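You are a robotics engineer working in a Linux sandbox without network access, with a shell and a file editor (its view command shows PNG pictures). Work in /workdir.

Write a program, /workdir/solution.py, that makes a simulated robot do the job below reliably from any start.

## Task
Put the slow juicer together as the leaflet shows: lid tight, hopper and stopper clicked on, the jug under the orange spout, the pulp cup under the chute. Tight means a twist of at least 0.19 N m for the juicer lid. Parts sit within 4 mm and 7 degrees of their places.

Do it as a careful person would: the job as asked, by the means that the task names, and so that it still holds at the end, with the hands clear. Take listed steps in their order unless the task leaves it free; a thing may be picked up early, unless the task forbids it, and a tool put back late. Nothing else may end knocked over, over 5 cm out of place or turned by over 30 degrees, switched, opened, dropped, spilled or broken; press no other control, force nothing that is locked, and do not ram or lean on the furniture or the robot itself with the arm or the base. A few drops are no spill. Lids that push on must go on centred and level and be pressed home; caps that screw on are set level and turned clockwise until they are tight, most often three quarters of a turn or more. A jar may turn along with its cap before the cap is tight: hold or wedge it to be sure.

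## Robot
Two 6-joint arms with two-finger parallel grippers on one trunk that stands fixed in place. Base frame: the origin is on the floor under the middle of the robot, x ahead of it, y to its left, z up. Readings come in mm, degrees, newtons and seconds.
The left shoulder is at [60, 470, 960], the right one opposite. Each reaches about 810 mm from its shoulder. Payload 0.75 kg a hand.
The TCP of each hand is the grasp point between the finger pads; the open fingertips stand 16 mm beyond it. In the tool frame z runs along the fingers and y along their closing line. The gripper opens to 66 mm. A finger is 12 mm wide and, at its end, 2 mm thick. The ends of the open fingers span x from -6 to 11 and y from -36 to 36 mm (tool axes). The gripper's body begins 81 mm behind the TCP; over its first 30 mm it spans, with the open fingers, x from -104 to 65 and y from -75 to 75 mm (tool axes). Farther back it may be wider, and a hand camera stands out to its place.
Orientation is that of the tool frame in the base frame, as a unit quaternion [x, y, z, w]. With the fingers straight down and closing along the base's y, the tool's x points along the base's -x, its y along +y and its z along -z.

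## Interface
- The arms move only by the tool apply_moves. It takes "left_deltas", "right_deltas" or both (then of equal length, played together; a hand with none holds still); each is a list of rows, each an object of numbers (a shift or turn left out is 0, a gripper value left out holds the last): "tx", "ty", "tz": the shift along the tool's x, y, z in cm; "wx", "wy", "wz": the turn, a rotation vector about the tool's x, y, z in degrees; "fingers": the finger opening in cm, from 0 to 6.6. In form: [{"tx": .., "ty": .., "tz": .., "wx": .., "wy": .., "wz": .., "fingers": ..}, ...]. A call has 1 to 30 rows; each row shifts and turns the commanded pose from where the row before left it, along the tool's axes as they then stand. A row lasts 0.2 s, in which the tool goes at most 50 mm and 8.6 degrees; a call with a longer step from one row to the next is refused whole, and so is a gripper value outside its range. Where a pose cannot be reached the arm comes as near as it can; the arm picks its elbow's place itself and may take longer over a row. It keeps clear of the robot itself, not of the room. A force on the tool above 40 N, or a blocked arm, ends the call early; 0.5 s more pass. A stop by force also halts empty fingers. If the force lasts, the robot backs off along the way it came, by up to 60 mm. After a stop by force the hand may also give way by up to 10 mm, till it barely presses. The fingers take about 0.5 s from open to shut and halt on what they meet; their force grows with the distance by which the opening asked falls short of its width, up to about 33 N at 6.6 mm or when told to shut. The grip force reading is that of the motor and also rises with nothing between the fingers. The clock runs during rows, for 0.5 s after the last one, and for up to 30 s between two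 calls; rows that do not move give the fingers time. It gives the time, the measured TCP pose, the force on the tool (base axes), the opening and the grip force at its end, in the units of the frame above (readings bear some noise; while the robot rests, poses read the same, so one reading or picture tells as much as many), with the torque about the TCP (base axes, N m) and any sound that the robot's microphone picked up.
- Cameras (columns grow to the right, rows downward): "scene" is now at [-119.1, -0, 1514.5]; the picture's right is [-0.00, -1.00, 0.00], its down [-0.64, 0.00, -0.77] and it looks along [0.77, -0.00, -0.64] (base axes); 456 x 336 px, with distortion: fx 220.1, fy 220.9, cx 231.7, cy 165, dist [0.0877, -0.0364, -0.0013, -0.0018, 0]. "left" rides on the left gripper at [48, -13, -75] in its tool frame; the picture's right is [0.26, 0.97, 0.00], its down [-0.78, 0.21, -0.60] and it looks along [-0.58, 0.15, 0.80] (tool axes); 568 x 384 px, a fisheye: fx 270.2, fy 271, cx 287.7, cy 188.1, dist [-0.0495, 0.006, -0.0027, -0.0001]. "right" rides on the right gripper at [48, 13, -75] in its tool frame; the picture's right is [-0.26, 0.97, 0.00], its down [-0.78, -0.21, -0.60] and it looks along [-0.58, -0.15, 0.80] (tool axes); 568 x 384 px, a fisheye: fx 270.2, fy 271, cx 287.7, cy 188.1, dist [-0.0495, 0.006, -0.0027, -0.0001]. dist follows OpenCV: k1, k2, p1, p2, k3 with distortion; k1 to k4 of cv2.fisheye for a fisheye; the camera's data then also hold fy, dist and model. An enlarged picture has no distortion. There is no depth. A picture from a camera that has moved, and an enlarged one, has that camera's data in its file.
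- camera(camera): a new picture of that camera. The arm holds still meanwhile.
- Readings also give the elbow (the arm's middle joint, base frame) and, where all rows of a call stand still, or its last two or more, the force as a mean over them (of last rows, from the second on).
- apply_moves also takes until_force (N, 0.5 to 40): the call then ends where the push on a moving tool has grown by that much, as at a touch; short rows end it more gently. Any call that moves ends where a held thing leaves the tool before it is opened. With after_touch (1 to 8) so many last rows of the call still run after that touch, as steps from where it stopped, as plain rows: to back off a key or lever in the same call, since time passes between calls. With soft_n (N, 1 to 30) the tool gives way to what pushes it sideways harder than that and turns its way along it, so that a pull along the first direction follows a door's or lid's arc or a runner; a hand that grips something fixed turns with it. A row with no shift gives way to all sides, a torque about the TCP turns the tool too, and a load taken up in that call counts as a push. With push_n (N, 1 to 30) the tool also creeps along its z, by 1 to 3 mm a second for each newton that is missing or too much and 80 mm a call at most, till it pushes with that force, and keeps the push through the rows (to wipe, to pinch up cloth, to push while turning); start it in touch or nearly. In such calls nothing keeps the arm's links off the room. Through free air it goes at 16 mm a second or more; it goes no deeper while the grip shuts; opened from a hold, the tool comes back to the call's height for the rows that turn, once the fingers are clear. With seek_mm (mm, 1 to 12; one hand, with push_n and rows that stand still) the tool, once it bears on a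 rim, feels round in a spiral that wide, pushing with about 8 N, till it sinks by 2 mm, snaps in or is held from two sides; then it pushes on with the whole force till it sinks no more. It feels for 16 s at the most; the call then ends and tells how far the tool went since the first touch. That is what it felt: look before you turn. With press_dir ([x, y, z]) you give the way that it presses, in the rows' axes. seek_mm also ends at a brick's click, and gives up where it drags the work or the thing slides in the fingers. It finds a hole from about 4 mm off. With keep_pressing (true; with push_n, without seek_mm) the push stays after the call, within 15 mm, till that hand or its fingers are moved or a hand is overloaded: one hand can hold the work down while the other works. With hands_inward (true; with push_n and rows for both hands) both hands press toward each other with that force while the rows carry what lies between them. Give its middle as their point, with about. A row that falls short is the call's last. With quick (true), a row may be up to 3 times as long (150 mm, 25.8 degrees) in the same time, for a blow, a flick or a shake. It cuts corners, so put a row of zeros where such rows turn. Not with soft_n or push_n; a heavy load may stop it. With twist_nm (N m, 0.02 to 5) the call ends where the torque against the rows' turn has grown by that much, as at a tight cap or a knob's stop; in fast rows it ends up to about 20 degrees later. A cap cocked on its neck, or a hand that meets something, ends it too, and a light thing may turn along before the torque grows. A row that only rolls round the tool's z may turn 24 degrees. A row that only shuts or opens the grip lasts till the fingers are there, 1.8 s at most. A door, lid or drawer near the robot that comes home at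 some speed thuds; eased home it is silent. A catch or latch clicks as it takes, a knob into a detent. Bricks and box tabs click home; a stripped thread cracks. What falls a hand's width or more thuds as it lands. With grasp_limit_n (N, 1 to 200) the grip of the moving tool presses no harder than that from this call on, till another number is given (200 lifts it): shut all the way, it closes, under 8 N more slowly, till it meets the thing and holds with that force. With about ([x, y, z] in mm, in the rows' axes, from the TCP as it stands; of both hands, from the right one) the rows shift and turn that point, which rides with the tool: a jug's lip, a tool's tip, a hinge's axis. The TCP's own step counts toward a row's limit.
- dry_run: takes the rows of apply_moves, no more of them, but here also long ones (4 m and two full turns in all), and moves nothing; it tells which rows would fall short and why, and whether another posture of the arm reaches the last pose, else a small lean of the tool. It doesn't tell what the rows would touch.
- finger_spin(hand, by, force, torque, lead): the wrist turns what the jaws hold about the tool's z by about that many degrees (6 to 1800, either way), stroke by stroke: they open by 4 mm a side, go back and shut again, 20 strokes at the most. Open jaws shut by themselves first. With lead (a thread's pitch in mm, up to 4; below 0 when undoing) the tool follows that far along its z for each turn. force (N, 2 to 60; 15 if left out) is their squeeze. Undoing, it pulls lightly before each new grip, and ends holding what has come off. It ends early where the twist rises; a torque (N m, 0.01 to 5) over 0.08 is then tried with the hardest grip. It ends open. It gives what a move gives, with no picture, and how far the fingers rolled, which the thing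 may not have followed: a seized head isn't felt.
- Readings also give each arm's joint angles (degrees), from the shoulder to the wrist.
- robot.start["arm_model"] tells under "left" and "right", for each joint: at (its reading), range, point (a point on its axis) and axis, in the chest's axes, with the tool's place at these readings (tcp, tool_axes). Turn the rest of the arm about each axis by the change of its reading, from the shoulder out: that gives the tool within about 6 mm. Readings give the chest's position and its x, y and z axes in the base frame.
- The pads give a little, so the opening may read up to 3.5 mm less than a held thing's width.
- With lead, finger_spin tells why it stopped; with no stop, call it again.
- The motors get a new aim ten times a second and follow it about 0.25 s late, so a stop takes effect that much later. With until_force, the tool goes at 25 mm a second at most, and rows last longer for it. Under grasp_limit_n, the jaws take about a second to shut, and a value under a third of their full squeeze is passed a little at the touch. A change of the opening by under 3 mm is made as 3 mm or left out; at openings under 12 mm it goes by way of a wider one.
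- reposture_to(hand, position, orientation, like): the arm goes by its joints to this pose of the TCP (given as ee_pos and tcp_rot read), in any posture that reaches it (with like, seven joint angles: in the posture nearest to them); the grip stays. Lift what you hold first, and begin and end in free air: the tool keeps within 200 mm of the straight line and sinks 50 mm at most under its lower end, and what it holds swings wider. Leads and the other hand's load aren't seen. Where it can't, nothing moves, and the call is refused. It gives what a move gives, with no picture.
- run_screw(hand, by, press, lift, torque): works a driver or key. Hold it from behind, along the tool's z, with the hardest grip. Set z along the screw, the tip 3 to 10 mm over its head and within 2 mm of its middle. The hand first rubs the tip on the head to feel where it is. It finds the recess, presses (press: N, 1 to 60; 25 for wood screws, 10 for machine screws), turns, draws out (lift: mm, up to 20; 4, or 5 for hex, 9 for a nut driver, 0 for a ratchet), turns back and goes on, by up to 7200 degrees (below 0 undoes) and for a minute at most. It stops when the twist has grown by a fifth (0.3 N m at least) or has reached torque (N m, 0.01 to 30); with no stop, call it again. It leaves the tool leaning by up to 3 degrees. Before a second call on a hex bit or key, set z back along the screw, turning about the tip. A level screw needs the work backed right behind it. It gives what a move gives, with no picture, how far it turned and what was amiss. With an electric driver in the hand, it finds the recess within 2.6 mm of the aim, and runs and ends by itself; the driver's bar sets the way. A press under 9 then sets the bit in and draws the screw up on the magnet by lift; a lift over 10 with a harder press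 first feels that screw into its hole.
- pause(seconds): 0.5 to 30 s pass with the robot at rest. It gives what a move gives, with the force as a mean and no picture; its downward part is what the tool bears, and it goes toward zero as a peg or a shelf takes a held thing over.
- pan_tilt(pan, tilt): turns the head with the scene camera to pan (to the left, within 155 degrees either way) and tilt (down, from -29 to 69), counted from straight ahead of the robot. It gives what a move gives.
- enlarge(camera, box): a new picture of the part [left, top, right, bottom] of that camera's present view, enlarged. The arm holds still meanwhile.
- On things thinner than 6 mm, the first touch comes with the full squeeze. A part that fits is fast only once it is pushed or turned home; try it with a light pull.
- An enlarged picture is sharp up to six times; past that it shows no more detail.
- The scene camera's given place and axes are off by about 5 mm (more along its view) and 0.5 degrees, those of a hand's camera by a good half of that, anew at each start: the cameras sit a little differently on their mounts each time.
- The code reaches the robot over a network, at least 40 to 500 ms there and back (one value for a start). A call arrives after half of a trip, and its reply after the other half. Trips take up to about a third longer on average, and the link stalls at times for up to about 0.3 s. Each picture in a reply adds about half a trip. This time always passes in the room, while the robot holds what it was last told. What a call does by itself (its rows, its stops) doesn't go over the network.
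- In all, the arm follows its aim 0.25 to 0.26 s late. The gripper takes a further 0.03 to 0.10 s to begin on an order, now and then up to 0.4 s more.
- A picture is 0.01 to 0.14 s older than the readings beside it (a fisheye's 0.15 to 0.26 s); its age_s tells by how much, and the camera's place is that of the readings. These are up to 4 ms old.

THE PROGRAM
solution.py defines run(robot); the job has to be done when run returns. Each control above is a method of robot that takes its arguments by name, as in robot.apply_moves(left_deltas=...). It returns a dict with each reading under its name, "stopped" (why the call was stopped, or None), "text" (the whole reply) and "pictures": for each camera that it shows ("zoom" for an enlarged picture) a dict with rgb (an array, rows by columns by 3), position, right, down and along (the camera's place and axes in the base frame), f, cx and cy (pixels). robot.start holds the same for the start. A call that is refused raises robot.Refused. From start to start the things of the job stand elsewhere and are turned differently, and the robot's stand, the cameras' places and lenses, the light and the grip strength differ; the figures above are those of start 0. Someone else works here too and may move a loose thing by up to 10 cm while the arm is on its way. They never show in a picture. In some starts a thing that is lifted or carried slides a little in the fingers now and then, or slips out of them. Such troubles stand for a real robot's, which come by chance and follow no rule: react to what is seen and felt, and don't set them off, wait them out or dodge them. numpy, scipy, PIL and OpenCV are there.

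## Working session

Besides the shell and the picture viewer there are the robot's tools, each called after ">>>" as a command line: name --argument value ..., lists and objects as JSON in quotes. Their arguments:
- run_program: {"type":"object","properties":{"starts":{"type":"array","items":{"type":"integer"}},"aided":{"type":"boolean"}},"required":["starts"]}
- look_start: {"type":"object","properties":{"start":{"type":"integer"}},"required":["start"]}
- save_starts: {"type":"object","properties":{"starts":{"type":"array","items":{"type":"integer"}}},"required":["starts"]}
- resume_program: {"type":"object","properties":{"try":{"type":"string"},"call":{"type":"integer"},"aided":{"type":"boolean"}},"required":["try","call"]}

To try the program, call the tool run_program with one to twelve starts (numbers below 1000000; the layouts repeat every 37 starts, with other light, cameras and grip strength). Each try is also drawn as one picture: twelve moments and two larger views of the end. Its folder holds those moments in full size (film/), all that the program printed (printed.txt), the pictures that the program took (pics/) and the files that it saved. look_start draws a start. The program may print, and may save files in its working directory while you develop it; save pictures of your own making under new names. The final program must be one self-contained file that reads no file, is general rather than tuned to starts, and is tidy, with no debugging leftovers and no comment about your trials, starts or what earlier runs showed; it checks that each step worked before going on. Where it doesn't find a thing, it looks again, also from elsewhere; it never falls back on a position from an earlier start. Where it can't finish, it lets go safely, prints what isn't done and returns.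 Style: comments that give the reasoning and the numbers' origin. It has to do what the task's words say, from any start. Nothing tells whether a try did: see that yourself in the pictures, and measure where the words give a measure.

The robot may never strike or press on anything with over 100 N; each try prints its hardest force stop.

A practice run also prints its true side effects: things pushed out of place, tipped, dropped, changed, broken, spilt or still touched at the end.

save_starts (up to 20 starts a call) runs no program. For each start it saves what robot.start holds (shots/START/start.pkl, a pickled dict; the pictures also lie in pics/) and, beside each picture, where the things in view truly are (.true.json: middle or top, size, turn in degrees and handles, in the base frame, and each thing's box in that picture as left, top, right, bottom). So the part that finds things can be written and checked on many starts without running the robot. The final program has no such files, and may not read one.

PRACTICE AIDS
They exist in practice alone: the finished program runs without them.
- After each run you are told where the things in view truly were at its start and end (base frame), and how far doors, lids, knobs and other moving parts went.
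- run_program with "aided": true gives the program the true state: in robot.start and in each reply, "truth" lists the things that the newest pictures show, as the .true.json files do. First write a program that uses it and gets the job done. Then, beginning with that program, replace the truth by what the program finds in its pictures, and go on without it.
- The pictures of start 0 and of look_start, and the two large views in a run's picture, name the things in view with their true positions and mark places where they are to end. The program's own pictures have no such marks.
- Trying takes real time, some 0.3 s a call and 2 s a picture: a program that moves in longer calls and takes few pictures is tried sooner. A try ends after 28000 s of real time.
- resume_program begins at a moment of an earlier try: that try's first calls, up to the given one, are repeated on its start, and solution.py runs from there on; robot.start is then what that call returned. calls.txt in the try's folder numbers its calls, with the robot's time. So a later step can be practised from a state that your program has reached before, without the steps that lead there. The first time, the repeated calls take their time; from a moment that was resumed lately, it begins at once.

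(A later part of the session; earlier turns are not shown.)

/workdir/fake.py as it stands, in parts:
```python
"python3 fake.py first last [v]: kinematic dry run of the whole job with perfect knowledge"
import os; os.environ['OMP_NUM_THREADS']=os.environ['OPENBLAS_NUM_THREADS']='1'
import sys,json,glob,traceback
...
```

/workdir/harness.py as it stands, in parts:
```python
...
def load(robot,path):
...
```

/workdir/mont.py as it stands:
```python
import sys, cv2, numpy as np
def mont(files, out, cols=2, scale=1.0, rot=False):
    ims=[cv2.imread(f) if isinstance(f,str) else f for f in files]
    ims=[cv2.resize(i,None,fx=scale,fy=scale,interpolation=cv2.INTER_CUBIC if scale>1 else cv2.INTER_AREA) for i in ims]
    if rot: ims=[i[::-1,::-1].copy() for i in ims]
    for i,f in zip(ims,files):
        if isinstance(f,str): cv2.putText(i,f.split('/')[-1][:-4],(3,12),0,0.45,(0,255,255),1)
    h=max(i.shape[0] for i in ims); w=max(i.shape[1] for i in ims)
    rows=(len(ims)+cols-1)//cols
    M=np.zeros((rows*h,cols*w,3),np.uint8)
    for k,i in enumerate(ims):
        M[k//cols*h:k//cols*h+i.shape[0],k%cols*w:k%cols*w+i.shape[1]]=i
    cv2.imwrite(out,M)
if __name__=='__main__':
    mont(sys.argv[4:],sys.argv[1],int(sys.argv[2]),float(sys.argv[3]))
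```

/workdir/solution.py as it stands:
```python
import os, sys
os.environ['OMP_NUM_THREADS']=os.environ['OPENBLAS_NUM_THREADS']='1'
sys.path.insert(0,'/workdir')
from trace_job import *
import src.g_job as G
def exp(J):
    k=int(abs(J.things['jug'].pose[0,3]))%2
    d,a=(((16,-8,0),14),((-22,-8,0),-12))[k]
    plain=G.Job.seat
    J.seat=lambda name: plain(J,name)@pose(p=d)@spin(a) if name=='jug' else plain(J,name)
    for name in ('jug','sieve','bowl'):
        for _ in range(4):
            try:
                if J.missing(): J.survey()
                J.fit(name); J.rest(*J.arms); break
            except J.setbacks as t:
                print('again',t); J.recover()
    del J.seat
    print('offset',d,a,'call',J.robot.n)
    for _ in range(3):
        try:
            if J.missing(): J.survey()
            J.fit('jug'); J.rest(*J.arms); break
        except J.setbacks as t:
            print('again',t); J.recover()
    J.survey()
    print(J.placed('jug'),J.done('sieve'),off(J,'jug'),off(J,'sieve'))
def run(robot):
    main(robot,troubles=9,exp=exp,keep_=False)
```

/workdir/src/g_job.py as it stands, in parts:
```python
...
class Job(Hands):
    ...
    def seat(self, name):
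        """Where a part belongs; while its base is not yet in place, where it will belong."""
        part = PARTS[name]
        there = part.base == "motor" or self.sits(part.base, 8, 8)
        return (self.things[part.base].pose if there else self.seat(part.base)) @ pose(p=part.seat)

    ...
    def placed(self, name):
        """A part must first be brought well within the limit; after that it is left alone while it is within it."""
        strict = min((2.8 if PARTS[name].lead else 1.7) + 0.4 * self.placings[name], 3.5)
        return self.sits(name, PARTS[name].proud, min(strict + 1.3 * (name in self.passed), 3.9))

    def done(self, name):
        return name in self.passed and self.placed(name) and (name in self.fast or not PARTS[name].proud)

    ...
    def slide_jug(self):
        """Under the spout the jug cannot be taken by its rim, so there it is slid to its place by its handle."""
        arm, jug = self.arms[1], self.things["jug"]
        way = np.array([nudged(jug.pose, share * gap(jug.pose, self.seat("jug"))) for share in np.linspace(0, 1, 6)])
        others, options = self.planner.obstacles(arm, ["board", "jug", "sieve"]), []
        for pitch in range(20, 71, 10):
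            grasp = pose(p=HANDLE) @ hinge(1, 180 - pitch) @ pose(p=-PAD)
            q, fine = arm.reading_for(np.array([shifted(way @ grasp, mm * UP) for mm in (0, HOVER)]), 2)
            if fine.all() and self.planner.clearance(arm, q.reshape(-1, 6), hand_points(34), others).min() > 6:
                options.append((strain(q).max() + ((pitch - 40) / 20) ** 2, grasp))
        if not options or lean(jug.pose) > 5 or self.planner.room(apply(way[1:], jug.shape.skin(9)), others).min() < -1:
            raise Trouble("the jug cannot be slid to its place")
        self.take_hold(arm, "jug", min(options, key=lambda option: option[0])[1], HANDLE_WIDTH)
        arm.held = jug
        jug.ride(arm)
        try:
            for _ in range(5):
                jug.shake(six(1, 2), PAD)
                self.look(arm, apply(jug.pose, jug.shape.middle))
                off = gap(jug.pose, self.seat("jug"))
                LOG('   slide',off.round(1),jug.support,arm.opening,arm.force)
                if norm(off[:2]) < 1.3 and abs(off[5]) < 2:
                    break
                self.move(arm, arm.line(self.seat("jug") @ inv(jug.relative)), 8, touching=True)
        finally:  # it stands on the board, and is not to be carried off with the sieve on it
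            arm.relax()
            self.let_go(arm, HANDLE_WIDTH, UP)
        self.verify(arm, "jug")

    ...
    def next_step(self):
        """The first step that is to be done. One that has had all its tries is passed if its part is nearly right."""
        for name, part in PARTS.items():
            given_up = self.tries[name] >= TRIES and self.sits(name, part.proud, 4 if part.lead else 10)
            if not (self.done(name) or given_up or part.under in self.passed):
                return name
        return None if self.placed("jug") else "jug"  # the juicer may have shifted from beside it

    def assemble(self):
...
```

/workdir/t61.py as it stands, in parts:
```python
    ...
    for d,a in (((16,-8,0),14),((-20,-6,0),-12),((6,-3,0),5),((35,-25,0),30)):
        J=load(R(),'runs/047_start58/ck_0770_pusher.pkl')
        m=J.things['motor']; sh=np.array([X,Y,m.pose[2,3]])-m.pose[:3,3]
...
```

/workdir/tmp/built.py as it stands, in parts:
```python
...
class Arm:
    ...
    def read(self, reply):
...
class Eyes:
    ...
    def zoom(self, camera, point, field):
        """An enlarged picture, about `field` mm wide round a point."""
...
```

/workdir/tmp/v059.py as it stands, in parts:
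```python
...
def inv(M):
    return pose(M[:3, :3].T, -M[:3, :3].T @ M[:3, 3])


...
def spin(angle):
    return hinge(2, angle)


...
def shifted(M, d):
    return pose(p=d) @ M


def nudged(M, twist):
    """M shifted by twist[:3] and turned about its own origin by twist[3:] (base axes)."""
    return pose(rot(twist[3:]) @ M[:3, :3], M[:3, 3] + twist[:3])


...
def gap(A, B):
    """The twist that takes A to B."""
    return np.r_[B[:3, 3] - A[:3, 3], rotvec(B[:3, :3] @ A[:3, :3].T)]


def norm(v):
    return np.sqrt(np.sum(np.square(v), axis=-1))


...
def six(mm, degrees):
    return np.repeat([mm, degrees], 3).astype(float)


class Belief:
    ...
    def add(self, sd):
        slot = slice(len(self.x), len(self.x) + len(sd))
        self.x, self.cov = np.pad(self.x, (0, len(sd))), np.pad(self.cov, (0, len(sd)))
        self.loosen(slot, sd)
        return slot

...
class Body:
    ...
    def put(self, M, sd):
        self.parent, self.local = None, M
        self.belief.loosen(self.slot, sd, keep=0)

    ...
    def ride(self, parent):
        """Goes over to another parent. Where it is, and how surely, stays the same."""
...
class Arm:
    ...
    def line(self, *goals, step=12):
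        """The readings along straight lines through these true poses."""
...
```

>>> run_program --starts '[5,12,17,23]' --aided true

```text
start 5: the program ran to its end; ended at 36 s after 18 calls; force stops 0; side effects: none; picture: runs/061_start5/film.png
truly, at the start (base frame, mm): juice jug middle [455.0, -301.0, 803.0], turned 125.0 degrees; froth sieve middle [401.0, -101.0, 772.0], turned -133.0 degrees; pulp cup middle [538.0, 409.0, 807.0], turned 167.0 degrees; juicer bowl middle [654.0, 69.0, 796.0], turned -90.0 degrees; wiper cage middle [654.0, 265.0, 788.0], turned -90.0 degrees; juicer strainer middle [676.0, 445.0, 791.0], turned 35.0 degrees; juicer auger middle [543.0, 305.0, 794.0], turned -178.0 degrees; juicer pusher middle [416.0, 403.0, 807.0], turned -87.0 degrees; spout stopper middle [425.0, 482.0, 759.0], turned -159.0 degrees; juicer lid middle [654.0, -145.0, 794.0], turned -90.0 degrees; juicer hopper middle [602.0, -372.0, 770.0], turned 130.0 degrees; juicer motor middle [471.0, 70.0, 838.0], turned -90.0 degrees; long bamboo board middle [556.0, 70.0, 751.0], turned -90.0 degrees
truly, at the end (base frame, mm): juice jug middle [455.0, -301.0, 803.0], turned 125.0 degrees; froth sieve middle [401.0, -101.0, 772.0], turned -133.0 degrees; pulp cup middle [538.0, 409.0, 807.0], turned 167.0 degrees; juicer bowl middle [654.0, 69.0, 796.0], turned -90.0 degrees; wiper cage middle [654.0, 265.0, 788.0], turned -90.0 degrees; juicer strainer middle [676.0, 445.0, 791.0], turned 35.0 degrees; juicer auger middle [543.0, 305.0, 794.0], turned -178.0 degrees; juicer pusher middle [416.0, 403.0, 807.0], turned -87.0 degrees; spout stopper middle [425.0, 482.0, 759.0], turned -159.0 degrees; juicer lid middle [654.0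, -145.0, 794.0], turned -90.0 degrees; juicer hopper middle [602.0, -372.0, 770.0], turned 130.0 degrees; juicer motor middle [471.0, 70.0, 838.0], turned -90.0 degrees
^^^^^^^^^^^^^^^^^^^
  File "/workdir/harness.py", line 32, in save
    with open(f'ck_{tag}.pkl','wb') as f: pickle.dump(job.robot.n,f); P(f).dump(job)
                                                                      ~~~~~~~~~^^^^^
AttributeError: Can't get local object 'exp.<locals>.<lambda>'

start 12: the program ran to its end; ended at 39 s after 18 calls; force stops 0; side effects: none; picture: runs/061_start12/film.png
truly, at the start (base frame, mm): juice jug middle [383.0, -243.0, 803.0], turned -12.0 degrees; froth sieve middle [365.0, -75.0, 772.0], turned 36.0 degrees; pulp cup middle [324.0, 545.0, 802.0], turned 38.0 degrees; juicer bowl middle [554.0, 119.0, 796.0], turned -90.0 degrees; wiper cage middle [554.0, 315.0, 788.0], turned -90.0 degrees; juicer strainer middle [615.0, 511.0, 787.0], turned -53.0 degrees; juicer auger middle [426.0, 342.0, 794.0], turned -90.0 degrees; juicer pusher middle [327.0, 356.0, 807.0], turned 79.0 degrees; spout stopper middle [412.0, 476.0, 771.0], turned -179.0 degrees; juicer lid middle [520.0, -83.0, 794.0], turned 89.0 degrees; juicer hopper middle [594.0, -258.0, 782.0], turned -88.0 degrees; juicer motor middle [371.0, 120.0, 838.0], turned -90.0 degrees; green towel middle [711.0, -418.0, 766.0], its own corners [[751.0, -507.0, 746.0], [676.0, -505.0, 749.0], [621.0, -476.0, 748.0], [749.0, -342.0, 747.0]], 21% lying open; long bamboo board middle [456.0, 120.0, 751.0], turned -90.0 degrees
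truly, at the end (base frame, mm): juice jug middle [383.0, -243.0, 803.0], turned -12.0 degrees; froth sieve middle [365.0, -75.0, 772.0], turned 36.0 degrees; pulp cup middle [324.0, 545.0, 802.0], turned 38.0 degrees; juicer bowl middle [554.0, 119.0, 796.0], turned -90.0 degrees; wiper cage middle [554.0, 315.0, 788.0], turned -90.0 degrees; juicer strainer middle [615.0, 511.0, 787.0], turned -53.0 degrees; juicer auger middle [426.0, 342.0, 794.0], turned -90.0 degrees; juicer pusher middle [327.0, 356.0, 807.0], turned 79.0 degrees; spout stopper middle [412.0, 476.0, 771.0], turned -179.0 degrees; juicer lid middle [520.0, -83.0, 794.0], turned 89.0 degrees; juicer hopper middle [594.0, -258.0, 782.0], turned -88.0 degrees; juicer motor middle [371.0, 120.0, 838.0], turned -90.0 degrees
^^^^^^^^^^^^^^^^^^^
  File "/workdir/harness.py", line 32, in save
    with open(f'ck_{tag}.pkl','wb') as f: pickle.dump(job.robot.n,f); P(f).dump(job)
                                                                      ~~~~~~~~~^^^^^
AttributeError: Can't get local object 'exp.<locals>.<lambda>'

start 17: the program ran to its end; ended at 34 s after 18 calls; force stops 0; side effects: none; picture: runs/061_start17/film.png
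truly, at the start (base frame, mm): juice jug middle [405.0, -409.0, 803.0], turned 132.0 degrees; froth sieve middle [340.0, -190.0, 772.0], turned 162.0 degrees; pulp cup middle [354.0, 389.0, 803.0], turned 119.0 degrees; juicer bowl middle [604.0, -31.0, 796.0], turned -90.0 degrees; wiper cage middle [604.0, 165.0, 788.0], turned -90.0 degrees; juicer strainer middle [604.0, 305.0, 791.0], turned -90.0 degrees; juicer auger middle [492.0, 252.0, 794.0], turned 156.0 degrees; juicer pusher middle [388.0, 214.0, 807.0], turned 128.0 degrees; spout stopper middle [565.0, 390.0, 759.0], turned 85.0 degrees; juicer lid middle [604.0, -245.0, 794.0], turned -90.0 degrees; juicer hopper middle [621.0, -403.0, 782.0], turned -169.0 degrees; juicer motor middle [421.0, -30.0, 838.0], turned -90.0 degrees
truly, at the end (base frame, mm): juice jug middle [405.0, -409.0, 803.0], turned 132.0 degrees; froth sieve middle [340.0, -190.0, 772.0], turned 162.0 degrees; pulp cup middle [354.0, 389.0, 803.0], turned 119.0 degrees; juicer bowl middle [604.0, -31.0, 796.0], turned -90.0 degrees; wiper cage middle [604.0, 165.0, 788.0], turned -90.0 degrees; juicer strainer middle [604.0, 305.0, 791.0], turned -90.0 degrees; juicer auger middle [492.0, 252.0, 794.0], turned 156.0 degrees; juicer pusher middle [388.0, 214.0, 807.0], turned 128.0 degrees; spout stopper middle [565.0, 390.0, 759.0], turned 85.0 degrees; juicer lid middle [604.0, -245.0, 794.0], turned -90.0 degrees; juicer hopper middle [621.0, -403.0, 782.0], turned -169.0 degrees; juicer motor middle [421.0, -30.0, 838.0], turned -90.0 degrees
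^^^^^^^^^^^^^^^^^^^
  File "/workdir/harness.py", line 32, in save
    with open(f'ck_{tag}.pkl','wb') as f: pickle.dump(job.robot.n,f); P(f).dump(job)
                                                                      ~~~~~~~~~^^^^^
AttributeError: Can't get local object 'exp.<locals>.<lambda>'

start 23: the program ran to its end; ended at 35 s after 18 calls; force stops 0; side effects: none; picture: runs/061_start23/film.png
truly, at the start (base frame, mm): juice jug middle [348.0, -311.0, 803.0], turned 0.0 degrees; froth sieve middle [355.0, -181.0, 772.0], turned 5.0 degrees; pulp cup middle [307.0, 396.0, 807.0], turned 65.0 degrees; juicer bowl middle [554.0, 19.0, 796.0], turned -90.0 degrees; wiper cage middle [554.0, 215.0, 788.0], turned -90.0 degrees; juicer strainer middle [644.0, 361.0, 787.0], turned 124.0 degrees; juicer auger middle [426.0, 242.0, 794.0], turned -90.0 degrees; juicer pusher middle [306.0, 250.0, 807.0], turned 103.0 degrees; spout stopper middle [473.0, 384.0, 771.0], turned 117.0 degrees; juicer lid middle [554.0, -195.0, 794.0], turned -90.0 degrees; juicer hopper middle [502.0, -374.0, 782.0], turned -123.0 degrees; juicer motor middle [371.0, 20.0, 838.0], turned -90.0 degrees; long bamboo board middle [456.0, 20.0, 751.0], turned -90.0 degrees
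truly, at the end (base frame, mm): juice jug middle [348.0, -311.0, 803.0], turned 0.0 degrees; froth sieve middle [355.0, -181.0, 772.0], turned 5.0 degrees; pulp cup middle [307.0, 396.0, 807.0], turned 65.0 degrees; juicer bowl middle [554.0, 19.0, 796.0], turned -90.0 degrees; wiper cage middle [554.0, 215.0, 788.0], turned -90.0 degrees; juicer strainer middle [644.0, 361.0, 787.0], turned 124.0 degrees; juicer auger middle [426.0, 242.0, 794.0], turned -90.0 degrees; juicer pusher middle [306.0, 250.0, 807.0], turned 103.0 degrees; spout stopper middle [473.0, 384.0, 771.0], turned 117.0 degrees; juicer lid middle [554.0, -195.0, 794.0], turned -90.0 degrees; juicer hopper middle [502.0, -374.0, 782.0], turned -123.0 degrees; juicer motor middle [371.0, 20.0, 838.0], turned -90.0 degrees
^^^^^^^^^^^^^^^^^^^
  File "/workdir/harness.py", line 32, in save
    with open(f'ck_{tag}.pkl','wb') as f: pickle.dump(job.robot.n,f); P(f).dump(job)
                                                                      ~~~~~~~~~^^^^^
AttributeError: Can't get local object 'exp.<locals>.<lambda>'
```

```bash
cd /workdir && python3 - <<'E'
s=open('solution.py').read()
s=s.replace("J.seat=lambda name:","G.Job.seat=lambda J,name:").replace("del J.seat","G.Job.seat=plain")
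open('solution.py','w').write(s)
E
```

```text
(no output)
```

>>> run_program --starts '[5,12,17,23]' --aided true

```text
start 5: the program ran to its end; ended at 489 s after 335 calls; force stops 0; side effects: none; picture: runs/062_start5/film.png
truly, at the start (base frame, mm): juice jug middle [455.0, -301.0, 803.0], turned 125.0 degrees; froth sieve middle [401.0, -101.0, 772.0], turned -133.0 degrees; pulp cup middle [538.0, 409.0, 807.0], turned 167.0 degrees; juicer bowl middle [654.0, 69.0, 796.0], turned -90.0 degrees; wiper cage middle [654.0, 265.0, 788.0], turned -90.0 degrees; juicer strainer middle [676.0, 445.0, 791.0], turned 35.0 degrees; juicer auger middle [543.0, 305.0, 794.0], turned -178.0 degrees; juicer pusher middle [416.0, 403.0, 807.0], turned -87.0 degrees; spout stopper middle [425.0, 482.0, 759.0], turned -159.0 degrees; juicer lid middle [654.0, -145.0, 794.0], turned -90.0 degrees; juicer hopper middle [602.0, -372.0, 770.0], turned 130.0 degrees; juicer motor middle [471.0, 70.0, 838.0], turned -90.0 degrees; long bamboo board middle [556.0, 70.0, 751.0], turned -90.0 degrees
truly, at the end (base frame, mm): juice jug middle [451.0, -42.0, 803.0], turned -92.0 degrees; froth sieve middle [468.0, -43.0, 844.0], turned -118.0 degrees; pulp cup middle [538.0, 409.0, 807.0], turned 167.0 degrees; juicer bowl middle [472.0, 64.0, 921.0], turned -90.0 degrees; wiper cage middle [654.0, 265.0, 788.0], turned -90.0 degrees; juicer strainer middle [676.0, 445.0, 791.0], turned 35.0 degrees; juicer auger middle [543.0, 305.0, 794.0], turned -178.0 degrees; juicer pusher middle [416.0, 403.0, 807.0], turned -87.0 degrees; spout stopper middle [425.0, 482.0, 759.0], turned -159.0 degrees; juicer lid middle [654.0, -145.0, 794.0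], turned -90.0 degrees; juicer hopper middle [602.0, -372.0, 770.0], turned 130.0 degrees
offset (-22, -8, 0) -12 call 256
again the jug does not sit right
True True off [-2.8  1.3  0.1] lean 0.6 yaw -2 sup 0.79/0.87 | true c-motor [ -20. -112.] foot 757.0 tilt 0 off [ 0.5  0.2 -0. ] lean 0.5 yaw 15 sup 0.97/0.79 | true c-motor [  -3. -113.] foot 829.0 tilt 0

start 12: the program ran to its end; ended at 443 s after 260 calls; force stops 0; side effects: none; picture: runs/062_start12/film.png
truly, at the start (base frame, mm): juice jug middle [383.0, -243.0, 803.0], turned -12.0 degrees; froth sieve middle [365.0, -75.0, 772.0], turned 36.0 degrees; pulp cup middle [324.0, 545.0, 802.0], turned 38.0 degrees; juicer bowl middle [554.0, 119.0, 796.0], turned -90.0 degrees; wiper cage middle [554.0, 315.0, 788.0], turned -90.0 degrees; juicer strainer middle [615.0, 511.0, 787.0], turned -53.0 degrees; juicer auger middle [426.0, 342.0, 794.0], turned -90.0 degrees; juicer pusher middle [327.0, 356.0, 807.0], turned 79.0 degrees; spout stopper middle [412.0, 476.0, 771.0], turned -179.0 degrees; juicer lid middle [520.0, -83.0, 794.0], turned 89.0 degrees; juicer hopper middle [594.0, -258.0, 782.0], turned -88.0 degrees; juicer motor middle [371.0, 120.0, 838.0], turned -90.0 degrees; green towel middle [711.0, -418.0, 766.0], its own corners [[751.0, -507.0, 746.0], [676.0, -505.0, 749.0], [621.0, -476.0, 748.0], [749.0, -342.0, 747.0]], 21% lying open; long bamboo board middle [456.0, 120.0, 751.0], turned -90.0 degrees
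truly, at the end (base frame, mm): juice jug middle [353.0, 5.0, 803.0], turned -90.0 degrees; froth sieve middle [369.0, 5.0, 844.0], turned 66.0 degrees; pulp cup middle [324.0, 545.0, 802.0], turned 38.0 degrees; juicer bowl middle [371.0, 113.0, 921.0], turned -90.0 degrees; wiper cage middle [554.0, 315.0, 788.0], turned -90.0 degrees; juicer strainer middle [615.0, 511.0, 787.0], turned -53.0 degrees; juicer auger middle [426.0, 342.0, 794.0], turned -90.0 degrees; juicer pusher middle [327.0, 356.0, 807.0], turned 79.0 degrees; spout stopper middle [412.0, 476.0, 771.0], turned -179.0 degrees; juicer lid middle [520.0, -83.0, 794.0], turned 89.0 degrees; juicer hopper middle [594.0, -258.0, 782.0], turned -88.0 degrees
offset (-22, -8, 0) -12 call 220
True True off [-1.4 -1.   0.1] lean 0.4 yaw -0 sup 0.82/0.79 | true c-motor [ -18. -115.] foot 757.0 tilt 0 off [-0.3 -0.1 -0. ] lean 0.3 yaw 30 sup 0.93/0.82 | true c-motor [  -2. -115.] foot 829.0 tilt 0

start 17: the program ran to its end; ended at 387 s after 248 calls; force stops 0; side effects: none; picture: runs/062_start17/film.png
truly, at the start (base frame, mm): juice jug middle [405.0, -409.0, 803.0], turned 132.0 degrees; froth sieve middle [340.0, -190.0, 772.0], turned 162.0 degrees; pulp cup middle [354.0, 389.0, 803.0], turned 119.0 degrees; juicer bowl middle [604.0, -31.0, 796.0], turned -90.0 degrees; wiper cage middle [604.0, 165.0, 788.0], turned -90.0 degrees; juicer strainer middle [604.0, 305.0, 791.0], turned -90.0 degrees; juicer auger middle [492.0, 252.0, 794.0], turned 156.0 degrees; juicer pusher middle [388.0, 214.0, 807.0], turned 128.0 degrees; spout stopper middle [565.0, 390.0, 759.0], turned 85.0 degrees; juicer lid middle [604.0, -245.0, 794.0], turned -90.0 degrees; juicer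 hopper middle [621.0, -403.0, 782.0], turned -169.0 degrees; juicer motor middle [421.0, -30.0, 838.0], turned -90.0 degrees
truly, at the end (base frame, mm): juice jug middle [404.0, -144.0, 803.0], turned -89.0 degrees; froth sieve middle [419.0, -144.0, 844.0], turned 150.0 degrees; pulp cup middle [354.0, 389.0, 803.0], turned 119.0 degrees; juicer bowl middle [421.0, -36.0, 921.0], turned -90.0 degrees; wiper cage middle [604.0, 165.0, 788.0], turned -90.0 degrees; juicer strainer middle [604.0, 305.0, 791.0], turned -90.0 degrees; juicer auger middle [492.0, 252.0, 794.0], turned 156.0 degrees; juicer pusher middle [388.0, 214.0, 807.0], turned 128.0 degrees; spout stopper middle [565.0, 390.0, 759.0], turned 85.0 degrees; juicer lid middle [604.0, -245.0, 794.0], turned -90.0 degrees; juicer hopper middle [621.0, -403.0, 782.0], turned -169.0 degrees
again the sieve is not where it was
offset (16, -8, 0) 14 call 208
True True off [-0.5  0.1 -0.1] lean 0.2 yaw 1 sup 0.69/0.79 | true c-motor [ -17. -114.] foot 757.0 tilt 0 off [-0.7 -0.3 -0.1] lean 0.4 yaw -15 sup 0.97/0.69 | true c-motor [  -2. -114.] foot 829.0 tilt 0

start 23: the program ran to its end; ended at 359 s after 240 calls; force stops 0; side effects: none; picture: runs/062_start23/film.png
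truly, at the start (base frame, mm): juice jug middle [348.0, -311.0, 803.0], turned 0.0 degrees; froth sieve middle [355.0, -181.0, 772.0], turned 5.0 degrees; pulp cup middle [307.0, 396.0, 807.0], turned 65.0 degrees; juicer bowl middle [554.0, 19.0, 796.0], turned -90.0 degrees; wiper cage middle [554.0, 215.0, 788.0], turned -90.0 degrees; juicer strainer middle [644.0, 361.0, 787.0], turned 124.0 degrees; juicer auger middle [426.0, 242.0, 794.0], turned -90.0 degrees; juicer pusher middle [306.0, 250.0, 807.0], turned 103.0 degrees; spout stopper middle [473.0, 384.0, 771.0], turned 117.0 degrees; juicer lid middle [554.0, -195.0, 794.0], turned -90.0 degrees; juicer hopper middle [502.0, -374.0, 782.0], turned -123.0 degrees; juicer motor middle [371.0, 20.0, 838.0], turned -90.0 degrees; long bamboo board middle [456.0, 20.0, 751.0], turned -90.0 degrees
truly, at the end (base frame, mm): juice jug middle [354.0, -94.0, 803.0], turned -91.0 degrees; froth sieve middle [371.0, -93.0, 844.0], turned 4.0 degrees; pulp cup middle [307.0, 396.0, 807.0], turned 65.0 degrees; juicer bowl middle [371.0, 15.0, 921.0], turned -90.0 degrees; wiper cage middle [554.0, 215.0, 788.0], turned -90.0 degrees; juicer strainer middle [644.0, 361.0, 787.0], turned 124.0 degrees; juicer auger middle [426.0, 242.0, 794.0], turned -90.0 degrees; juicer pusher middle [306.0, 250.0, 807.0], turned 103.0 degrees; spout stopper middle [473.0, 384.0, 771.0], turned 117.0 degrees; juicer lid middle [554.0, -195.0, 794.0], turned -90.0 degrees; juicer hopper middle [502.0, -374.0, 782.0], turned -123.0 degrees
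again the bowl is not where it was
offset (16, -8, 0) 14 call 203
True True off [ 0.4 -0.   0.3] lean 0.2 yaw -1 sup 0.77/0.82 | true c-motor [ -17. -114.] foot 757.0 tilt 0 off [-0.2  0.7 -0. ] lean 0.2 yaw -0 sup 0.91/0.77 | true c-motor [   0. -113.] foot 829.0 tilt 0
```

```bash
cd /workdir; for s in 5 12 17 23; do echo == $s; awk '/== FIT jug/{n++} n>=2' runs/062_start$s/log.txt | grep -v "est-true" | cut -c1-170 | head -60; done; python3 - <<'E'
import glob,json,os,cv2,numpy as np
from mont import mont
ims=[]
for s in (5,17):
    P=f'/workdir/runs/062_start{s}/pics/'
    sc=[]
    for f in sorted(glob.glob(P+'*zoom.json')):
        j=json.load(open(f))
        if j['position'][2]>1400 and j['f']>1000: sc.append(f[:-4]+'png')
    sc=[f for f in sc][-18:]
    ims+=sc[0:12:2] if s==5 else sc[3:9]
mont(ims,'tmp/m62.png',6,0.58)
E
```

```text
== 5
[ 256] == FIT jug bias [ 0.   0.6  0.2  0.2 -0.2  0.2] [ 0.3  0.6 -0.1 -0.3 -0.2  0.3] t 386.1 cpu 58 16:24:02
[ 261]    refind jug True
[ 264]    refind jug True
[ 266]   held gap 9.4 grip 33.4 F [-0.7 -1.8  0. ] q [ 61.9  50.8  66.8 -31.6  58.7  95.2]
[ 268]    slide [18.3  9.1 -0.1 -1.3  0.7 12.1] 0.6869667 9.4 [-0.7 -1.8  0. ]
[ 269]    MOVED sieve [19. 10.  1.] tilt 0 1
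[ 271]   look jug off [0.5 1.2 0.2] lean 1.2 yaw 3 sup 0.68/0.87 | true c-motor [ -19. -113.] foot 757.0 tilt 1
[ 271]    slide [-0.5 -1.2 -0.2  1.2  0.  -2.6] 0.67656845 9.4 [ 7.3 14.2 -2.4]
[ 272]    MOVED sieve [ 0. -5. -1.] tilt 1 0
[ 274]   look jug off [ 0.9 -1.5 -0.3] lean 0.4 yaw -0 sup 0.67/0.87 | true c-motor [ -19. -115.] foot 757.0 tilt 0
[ 274]    slide [-0.9  1.5  0.3  0.4  0.   0. ] 0.665799 9.4 [-3.2 -7.8  1.5]
[ 277]   look jug off [ 1.4 -1.2 -0.6] lean 0.5 yaw 0 sup 0.66/0.86 | true c-motor [ -19. -115.] foot 757.0 tilt 0
[ 277]    slide [-1.4  1.2  0.6  0.5  0.3 -0.1] 0.6564706 9.4 [ 8.3 14.  -2.3]
[ 280]   look jug off [-0.2 -0.  -0.7] lean 0.4 yaw -0 sup 0.66/0.87 | true c-motor [ -21. -114.] foot 757.0 tilt 0
[ 280]    slide [0.2 0.  0.7 0.4 0.2 0. ] 0.6596868 9.4 [ 8.1 12.6 -4.2]
[ 281] let_go right 10 [0. 0. 1.] 
[ 283] verify right jug 
[ 286]    look jug off [-4.2  0.1  0.2] lean 0.6 yaw -2 sup 0.71/0.78 | true c-motor [ -21. -114.] foot 757.0 tilt 0
[ 286]  !! Trouble('the jug does not sit right')
[ 286] recover 
[ 287]  let_go right 21.4 [0. 0. 1.] 
[ 292] == FIT jug bias [ 0.   0.6  0.2  0.2 -0.2  0.2] [ 0.6  0.7 -0.3 -0.2 -0.2  0.4] t 440.1 cpu 68 16:25:06
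[ 297]    look jug off [-4.  -0.   0.1] lean 0.5 yaw -1 sup 0.76/0.82 | true c-motor [ -21. -114.] foot 757.0 tilt 0
[ 297]    refind jug True
[ 300]    look jug off [-3.9 -0.   0.1] lean 0.6 yaw -1 sup 0.77/0.86 | true c-motor [ -21. -114.] foot 757.0 tilt 0
[ 300]    refind jug True
[ 303]   held gap 9.1 grip 33.2 F [ 0.8 -2.   0.5] q [ 59.3  48.8  70.9 -32.3  50.1  85.8]
[ 305]   look jug off [-2.3 -0.   1. ] lean 1.1 yaw -2 sup 0.76/0.86 | true c-motor [ -21. -113.] foot 757.0 tilt 0
[ 305]    slide [ 2.3 -0.  -1.   0.4  1.   1.5] 0.76210684 9.1 [ 0.8 -2.   0.5]
[ 306]    MOVED sieve [ 4.  0. -1.] tilt 0 1
[ 308]   look jug off [1.5 1.  0.2] lean 0.1 yaw -0 sup 0.72/0.87 | true c-motor [ -17. -113.] foot 757.0 tilt 1
[ 308]    slide [-1.5 -1.  -0.2 -0.  -0.1  0. ] 0.71565825 9.1 [ 6.4 12.2 -1.2]
[ 311]   look jug off [1.7 0.9 0.2] lean 0.3 yaw 0 sup 0.70/0.87 | true c-motor [ -17. -113.] foot 757.0 tilt 1
[ 311]    slide [-1.7 -0.9 -0.2 -0.  -0.3 -0.1] 0.70277023 9.1 [ 3.8  5.7 -2.4]
[ 314]   look jug off [1.4 2.  0.8] lean 0.1 yaw 0 sup 0.71/0.86 | true c-motor [ -18. -112.] foot 758.0 tilt 1
[ 314]    slide [-1.4 -2.  -0.8 -0.  -0.1 -0. ] 0.70600474 9.1 [ 8.  12.8 -1. ]
[ 317]   look jug off [1.7 1.8 0.8] lean 0.2 yaw 0 sup 0.69/0.86 | true c-motor [ -18. -112.] foot 758.0 tilt 1
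[ 317]    slide [-1.7 -1.8 -0.8  0.1 -0.2 -0.1] 0.6930697 9.1 [ 7.8 11.8 -3.5]
[ 319] let_go right 10 [0. 0. 1.] 
[ 321] verify right jug 
[ 324]    look jug off [-2.8  1.3  0.2] lean 0.6 yaw -2 sup 0.70/0.78 | true c-motor [ -20. -112.] foot 757.0 tilt 0
[ 327] survey 
[ 335] END t 487.5 cpu 78 16:26:08
== 12
[ 220] == FIT jug bias [-0.1  0.4  0.6  0.1 -0.2  0.2] [-0.1  0.3  0.1 -0.2 -0.1  0.1] t 376.6 cpu 58 16:23:51
[ 225]    refind jug True
[ 228]    refind jug True
[ 232]   held gap 9.2 grip 31.2 F [1.  4.5 1.2] q [ 76.7  54.8  60.5 -34.6  65.9 104.9]
[ 234]    slide [19.1  8.4  0.4  0.4  0.2 12.3] 0.55660623 9.2 [1.  4.5 1.2]
[ 235]    MOVED sieve [20.  7.  0.] tilt 0 0
[ 237]   look jug off [-0.4 -1.6 -0.2] lean 0.4 yaw -1 sup 0.63/0.85 | true c-motor [ -18. -115.] foot 757.0 tilt 0
[ 237]    slide [ 0.4  1.6  0.3  0.3 -0.3  0.9] 0.63271797 9.2 [ 4.3 16.7 -2.1]
[ 240]   look jug off [ 0.3 -1.7 -0.4] lean 0.4 yaw -1 sup 0.60/0.83 | true c-motor [ -17. -115.] foot 757.0 tilt 0
[ 240]    slide [-0.3  1.7  0.4  0.4 -0.1  0.7] 0.5980062 9.2 [ 4.6 16.3 -2.5]
[ 243]   look jug off [ 0.  -1.2 -0.2] lean 0.1 yaw -0 sup 0.60/0.83 | true c-motor [ -18. -114.] foot 757.0 tilt 0
[ 243]    slide [-0.   1.2  0.2 -0.1 -0.1  0.4] 0.60158664 9.2 [ 2.1  8.9 -3.2]
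[ 244] let_go right 10 [0. 0. 1.] 
[ 246] verify right jug 
[ 249]    look jug off [-1.3 -1.1  0.2] lean 0.4 yaw -0 sup 0.71/0.77 | true c-motor [ -18. -115.] foot 757.0 tilt 0
[ 252] survey 
[ 260] END t 438.3 cpu 71 16:25:06
== 17
[ 208] == FIT jug bias [ 0.1  0.5  0.4  0.2 -0.1  0.2] [-0.2  0.5  0.4 -0.2 -0.1 -0.6] t 343.1 cpu 55 16:23:11
[ 212]    look jug off [16.8 -7.4 -0.3] lean 0.1 yaw 13 sup 0.73/0.80 | true c-motor [   0. -125.] foot 757.0 tilt 0
[ 212]    refind jug True
[ 215]    look jug off [16.7 -7.4 -0.1] lean 0.1 yaw 13 sup 0.74/0.83 | true c-motor [   0. -125.] foot 757.0 tilt 0
[ 215]    refind jug True
[ 217]   held gap 9.4 grip 32.8 F [-0.9 -1.9  0.1] q [ 52.3  28.7 107.1 -43.6  26.8  76.2]
[ 219]   look jug off [17.5 -7.4  1.2] lean 0.7 yaw 13 sup 0.69/0.83 | true c-motor [   1. -125.] foot 757.0 tilt 0
[ 219]    slide [-17.5   7.4  -1.3  -0.1   0.7 -12.7] 0.6937178 9.4 [-0.9 -1.9  0.1]
[ 220]    MOVED sieve [-17.   6.  -1.] tilt 0 0
[ 222]   look jug off [ 0.7 -2.6  0.8] lean 0.8 yaw -1 sup 0.70/0.82 | true c-motor [ -16. -116.] foot 757.0 tilt 0
[ 222]    slide [-0.7  2.6 -0.8  0.3  0.8  0.7] 0.69769406 9.4 [-3.4 -8.9  3.3]
[ 225]   look jug off [ 0.5 -1.5  0.8] lean 0.9 yaw -0 sup 0.71/0.82 | true c-motor [ -16. -115.] foot 757.0 tilt 0
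[ 225]    slide [-0.5  1.5 -0.8  0.5  0.7  0.3] 0.70823956 9.4 [-6.8 -6.3  8.8]
[ 228]   look jug off [1.8 0.3 0.3] lean 0.3 yaw 0 sup 0.71/0.81 | true c-motor [ -15. -113.] foot 757.0 tilt 0
[ 228]    slide [-1.8 -0.3 -0.3  0.1  0.2 -0.1] 0.71199214 9.4 [ 0.4  3.5 -4. ]
[ 231]   look jug off [-0.5 -0.2  0.4] lean 0.3 yaw 0 sup 0.74/0.81 | true c-motor [ -17. -114.] foot 757.0 tilt 0
[ 231]    slide [ 0.5  0.2 -0.4  0.2  0.3 -0.5] 0.737985 9.4 [ 6.3 10.1 -3.2]
[ 232] let_go right 10 [0. 0. 1.] 
[ 234] verify right jug 
[ 237]    look jug off [-0.5  0.1 -0.1] lean 0.2 yaw 1 sup 0.70/0.74 | true c-motor [ -17. -114.] foot 757.0 tilt 0
[ 240] survey 
[ 248] END t 385.8 cpu 63 16:24:18
== 23
[ 203] == FIT jug bias [-0.   0.3  0.9  0.1 -0.4  0.3] [-0.1  0.3  0.5 -0.2 -0.4 -0.2] t 316.4 cpu 58 16:22:52
[ 207]    look jug off [15.5 -7.7 -0.1] lean 0.1 yaw 13 sup 0.73/0.81 | true c-motor [   0. -125.] foot 757.0 tilt 0
[ 207]    refind jug True
[ 210]    look jug off [15.4 -7.7  0.1] lean 0.1 yaw 13 sup 0.65/0.84 | true c-motor [   0. -125.] foot 757.0 tilt 0
[ 210]    refind jug True
[ 212]   held gap 9.4 grip 33.0 F [0.7 2.6 0. ] q [ 63.1  30.8 104.1 -43.4  32.8  84.9]
[ 214]   look jug off [16.7 -7.   1.6] lean 0.9 yaw 13 sup 0.63/0.86 | true c-motor [   0. -125.] foot 757.0 tilt 0
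[ 214]    slide [-16.7   7.   -1.6  -0.3   0.9 -12.7] 0.6313053 9.4 [0.7 2.6 0. ]
[ 215]    MOVED sieve [-13.   6.  -1.] tilt 0 0
[ 217]   look jug off [ 4.6 -0.7  0. ] lean 0.2 yaw -0 sup 0.64/0.84 | true c-motor [ -13. -114.] foot 757.0 tilt 0
[ 217]    slide [-4.6  0.7 -0.  -0.   0.2  0.2] 0.64359885 9.4 [-2.7 -9.4  3.5]
[ 220]   look jug off [ 2.9 -1.  -0. ] lean 0.4 yaw -0 sup 0.67/0.85 | true c-motor [ -15. -115.] foot 757.0 tilt 0
[ 220]    slide [-2.9  1.   0.  -0.   0.4  0.1] 0.67096883 9.4 [ 4.5 10.5 -4. ]
[ 223]   look jug off [ 0.2 -0.5 -0.1] lean 0.1 yaw -0 sup 0.68/0.83 | true c-motor [ -17. -114.] foot 757.0 tilt 0
[ 223]    slide [-0.2  0.5  0.1 -0.   0.1  0.2] 0.6785973 9.4 [-0.5 -0.3 -5.1]
[ 224] let_go right 10 [0. 0. 1.] 
[ 226] verify right jug 
[ 229]    look jug off [0.5 0.  0.3] lean 0.3 yaw -1 sup 0.70/0.74 | true c-motor [ -17. -114.] foot 757.0 tilt 0
[ 232] survey 
[ 240] END t 357.8 cpu 66 16:23:53
```

View /workdir/tmp/m62.png

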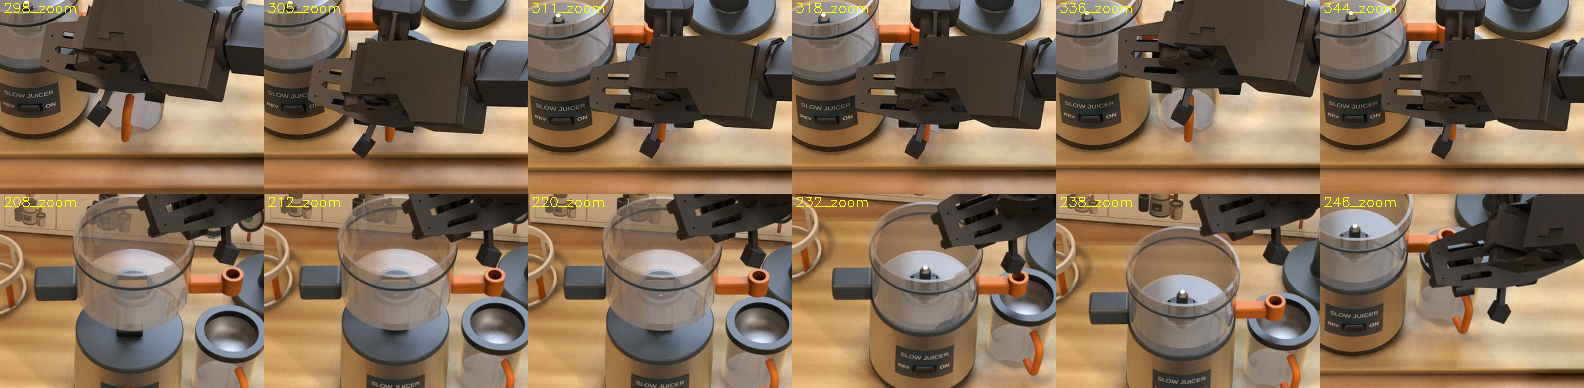

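```bash
cd /workdir && python3 - <<'E'
def sub(f,a,b):
    s=open(f).read(); assert s.count(a)==1,(f,a,s.count(a)); open(f,'w').write(s.replace(a,b))
g='src/g_job.py'
sub(g,'''        way = np.array([nudged(jug.pose, share * gap(jug.pose, self.seat("jug"))) for share in np.linspace(0, 1, 6)])
''','''        whole = gap(jug.pose, self.seat("jug"))
        way = np.array([nudged(jug.pose, share * whole) for share in np.linspace(0, 1, 6)])
''')
sub(g,'''        arm.held = jug
        jug.ride(arm)
        try:
''','''        # The hand hides the jug, and tends to miss the same way each time; so after a near miss it aims past the place.
        goal = shifted(self.seat("jug"), whole[:3] * [0.5, 0.5, 0] * (norm(whole[:2]) < 5))
        self.passed.discard("jug")
        self.placings["jug"] += 1
        arm.held = jug
        jug.ride(arm)
        try:
''')
sub(g,'''off = gap(jug.pose, self.seat("jug"))
''','''off = gap(jug.pose, goal)
''')
sub(g,'''arm.line(self.seat("jug") @ inv(jug.relative))''','''arm.line(goal @ inv(jug.relative))''')
sub(g,'''return None if self.placed("jug") else "jug"''','''return None if self.done("jug") else "jug"''')
E
python3 build.py && diff tmp/v059.py solution.py; python3 lint.py 2>&1 | tail -5
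cat > t62.py <<'E'
# runs the new branch of the built logic on a saved state with a stand-in arm
import os; os.environ['OMP_NUM_THREADS']=os.environ['OPENBLAS_NUM_THREADS']='1'
from harness import *
from src.g_job import *
import src.c_arm as CA, src.g_job as G
class R:
    Refused=RuntimeError; start={'truth':[]}
def run_(self,path,pace=30,touching=False,**o): self.q=np.array(path[-1])
def grip(self,o,rows=2,**k): self.opening=o or 9.4
CA.Arm.run=run_; CA.Arm.grip=grip; CA.Arm.relax=lambda s:None; CA.Arm.renew_aim=lambda s:None
G.Job.look=lambda *a,**k:[]; G.Job.look_closely=lambda *a:np.zeros(6); G.Job.survey=lambda s:None
for d,a in (((0,0,0),0),((16,-8,0),14),((-4,0,0),0)):
    J=load(R(),'runs/047_start58/ck_0770_pusher.pkl')
    p=J.things['pusher']; p.put(J.seat('pusher'),six(1,1)); p.ride(J.things['hopper']); J.passed.add('pusher')
    j=J.things['jug']; J.belief.x[j.slot]=0; j.local=shifted(J.seat('jug'),np.array(d,float))@spin(a)
    print('next',J.next_step()); J.assemble(); print(gap(J.seat('jug'),j.pose).round(1),J.tries['jug'])
E
python3 t62.py; timeout 100 python3 fake.py 3 4 2>&1 | tail -4
```

```text
2300 lines; long: []
1677c1677
<     def take_hold(self, arm, name, grasp):
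---
>     def take_hold(self, arm, name, grasp, width=None):
1679c1679
<         body, part = self.things[name], PARTS[name]
---
>         body, width = self.things[name], width or PARTS[name].width
1684c1684
<         arm.grip(min(part.width + 24, 66))
---
>         arm.grip(min(width + 24, 66))
1704c1704
<         if not max(part.width - 4.5, 0.8) < arm.opening < part.width + 4:
---
>         if not max(width - 4.5, 0.8) < arm.opening < width + 4:
1828a1829
> HANDLE, HANDLE_WIDTH = np.array([-60.0, 0, 73]), 10  # the upper bend of the jug's handle
1997a1999,2031
>     def slide_jug(self):
>         """Under the spout the jug cannot be taken by its rim, so there it is slid to its place by its handle."""
>         arm, jug = self.arms[1], self.things["jug"]
>         whole = gap(jug.pose, self.seat("jug"))
>         way = np.array([nudged(jug.pose, share * whole) for share in np.linspace(0, 1, 6)])
>         others, options = self.planner.obstacles(arm, ["board", "jug", "sieve"]), []
>         for pitch in range(20, 71, 10):
>             grasp = pose(p=HANDLE) @ hinge(1, 180 - pitch) @ pose(p=-PAD)
>             q, fine = arm.reading_for(np.array([shifted(way @ grasp, mm * UP) for mm in (0, HOVER)]), 2)
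>             if fine.all() and self.planner.clearance(arm, q.reshape(-1, 6), hand_points(34), others).min() > 6:
>                 options.append((strain(q).max() + ((pitch - 40) / 20) ** 2, grasp))
>         if not options or lean(jug.pose) > 5 or self.planner.room(apply(way[1:], jug.shape.skin(9)), others).min() < -1:
>             raise Trouble("the jug cannot be slid to its place")
>         self.take_hold(arm, "jug", min(options, key=lambda option: option[0])[1], HANDLE_WIDTH)
>         # The hand hides the jug, and tends to miss the same way each time; so after a near miss it aims past the place.
>         goal = shifted(self.seat("jug"), whole[:3] * [0.5, 0.5, 0] * (norm(whole[:2]) < 5))
>         self.passed.discard("jug")
>         self.placings["jug"] += 1
>         arm.held = jug
>         jug.ride(arm)
>         try:
>             for _ in range(5):
>                 jug.shake(six(1, 2), PAD)
>                 self.look(arm, apply(jug.pose, jug.shape.middle))
>                 off = gap(jug.pose, goal)
>                 if norm(off[:2]) < 1.3 and abs(off[5]) < 2:
>                     break
>                 self.move(arm, arm.line(goal @ inv(jug.relative)), 8, touching=True)
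>         finally:  # it stands on the board, and is not to be carried off with the sieve on it
>             arm.relax()
>             self.let_go(arm, HANDLE_WIDTH, UP)
>         self.verify(arm, "jug")
> 
2129c2163,2165
<             cut = arm.run(arm.line(*[at(a, -a / 45) for a in np.arange(15, swing + 1, 15)], step=22), 25,
---
>             # The thread ends after some 280 degrees. Fingers that rub on far past that may drag the juicer along.
>             stroke = 30 if seated and (stopped or turned > 250) else swing
>             cut = arm.run(arm.line(*[at(a, -a / 45) for a in np.arange(15, stroke + 1, 15)], step=22), 25,
2170a2207,2208
>         if name == "jug" and "bowl" in self.passed:
>             return self.slide_jug()
2231c2269
<         return None
---
>         return None if self.done("jug") else "jug"  # the juicer may have shifted from beside it
src.b_parts top side
src.b_parts top z
src.b_parts top x
src.b_parts top y
next None
The juicer is put together.
[0. 0. 0. 0. 0. 0.] 2
next jug
   slide [-16.   8.   0.   0.   0. -14.] 0.6980488 9.4 [0.1 0.8 0. ]
   slide [-0.  0. -0. -0. -0.  0.] 0.6980488 9.4 [0.1 0.8 0. ]
The juicer is put together.
[ 0. -0.  0.  0.  0. -0.] 3
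next jug
   slide [ 6. -0.  0. -0.  0.  0.] 0.6980488 9.4 [0.1 0.8 0. ]
   slide [-0. -0. -0. -0.  0. -0.] 0.6980488 9.4 [0.1 0.8 0. ]
The juicer is put together.
[ 2.  0.  0.  0. -0.  0.] 3
3 [371  20] 240 36s stop>[160  20]/0; stopper r 9
4 [471 -30] 236 15s stop>[-65  95]/0
```

```bash
cd /workdir && cp solution.py tmp/v063.py && cp -r src tmp/src_063 && grep -cE "LOG|truth|open\(" solution.py
```

```text
0
```

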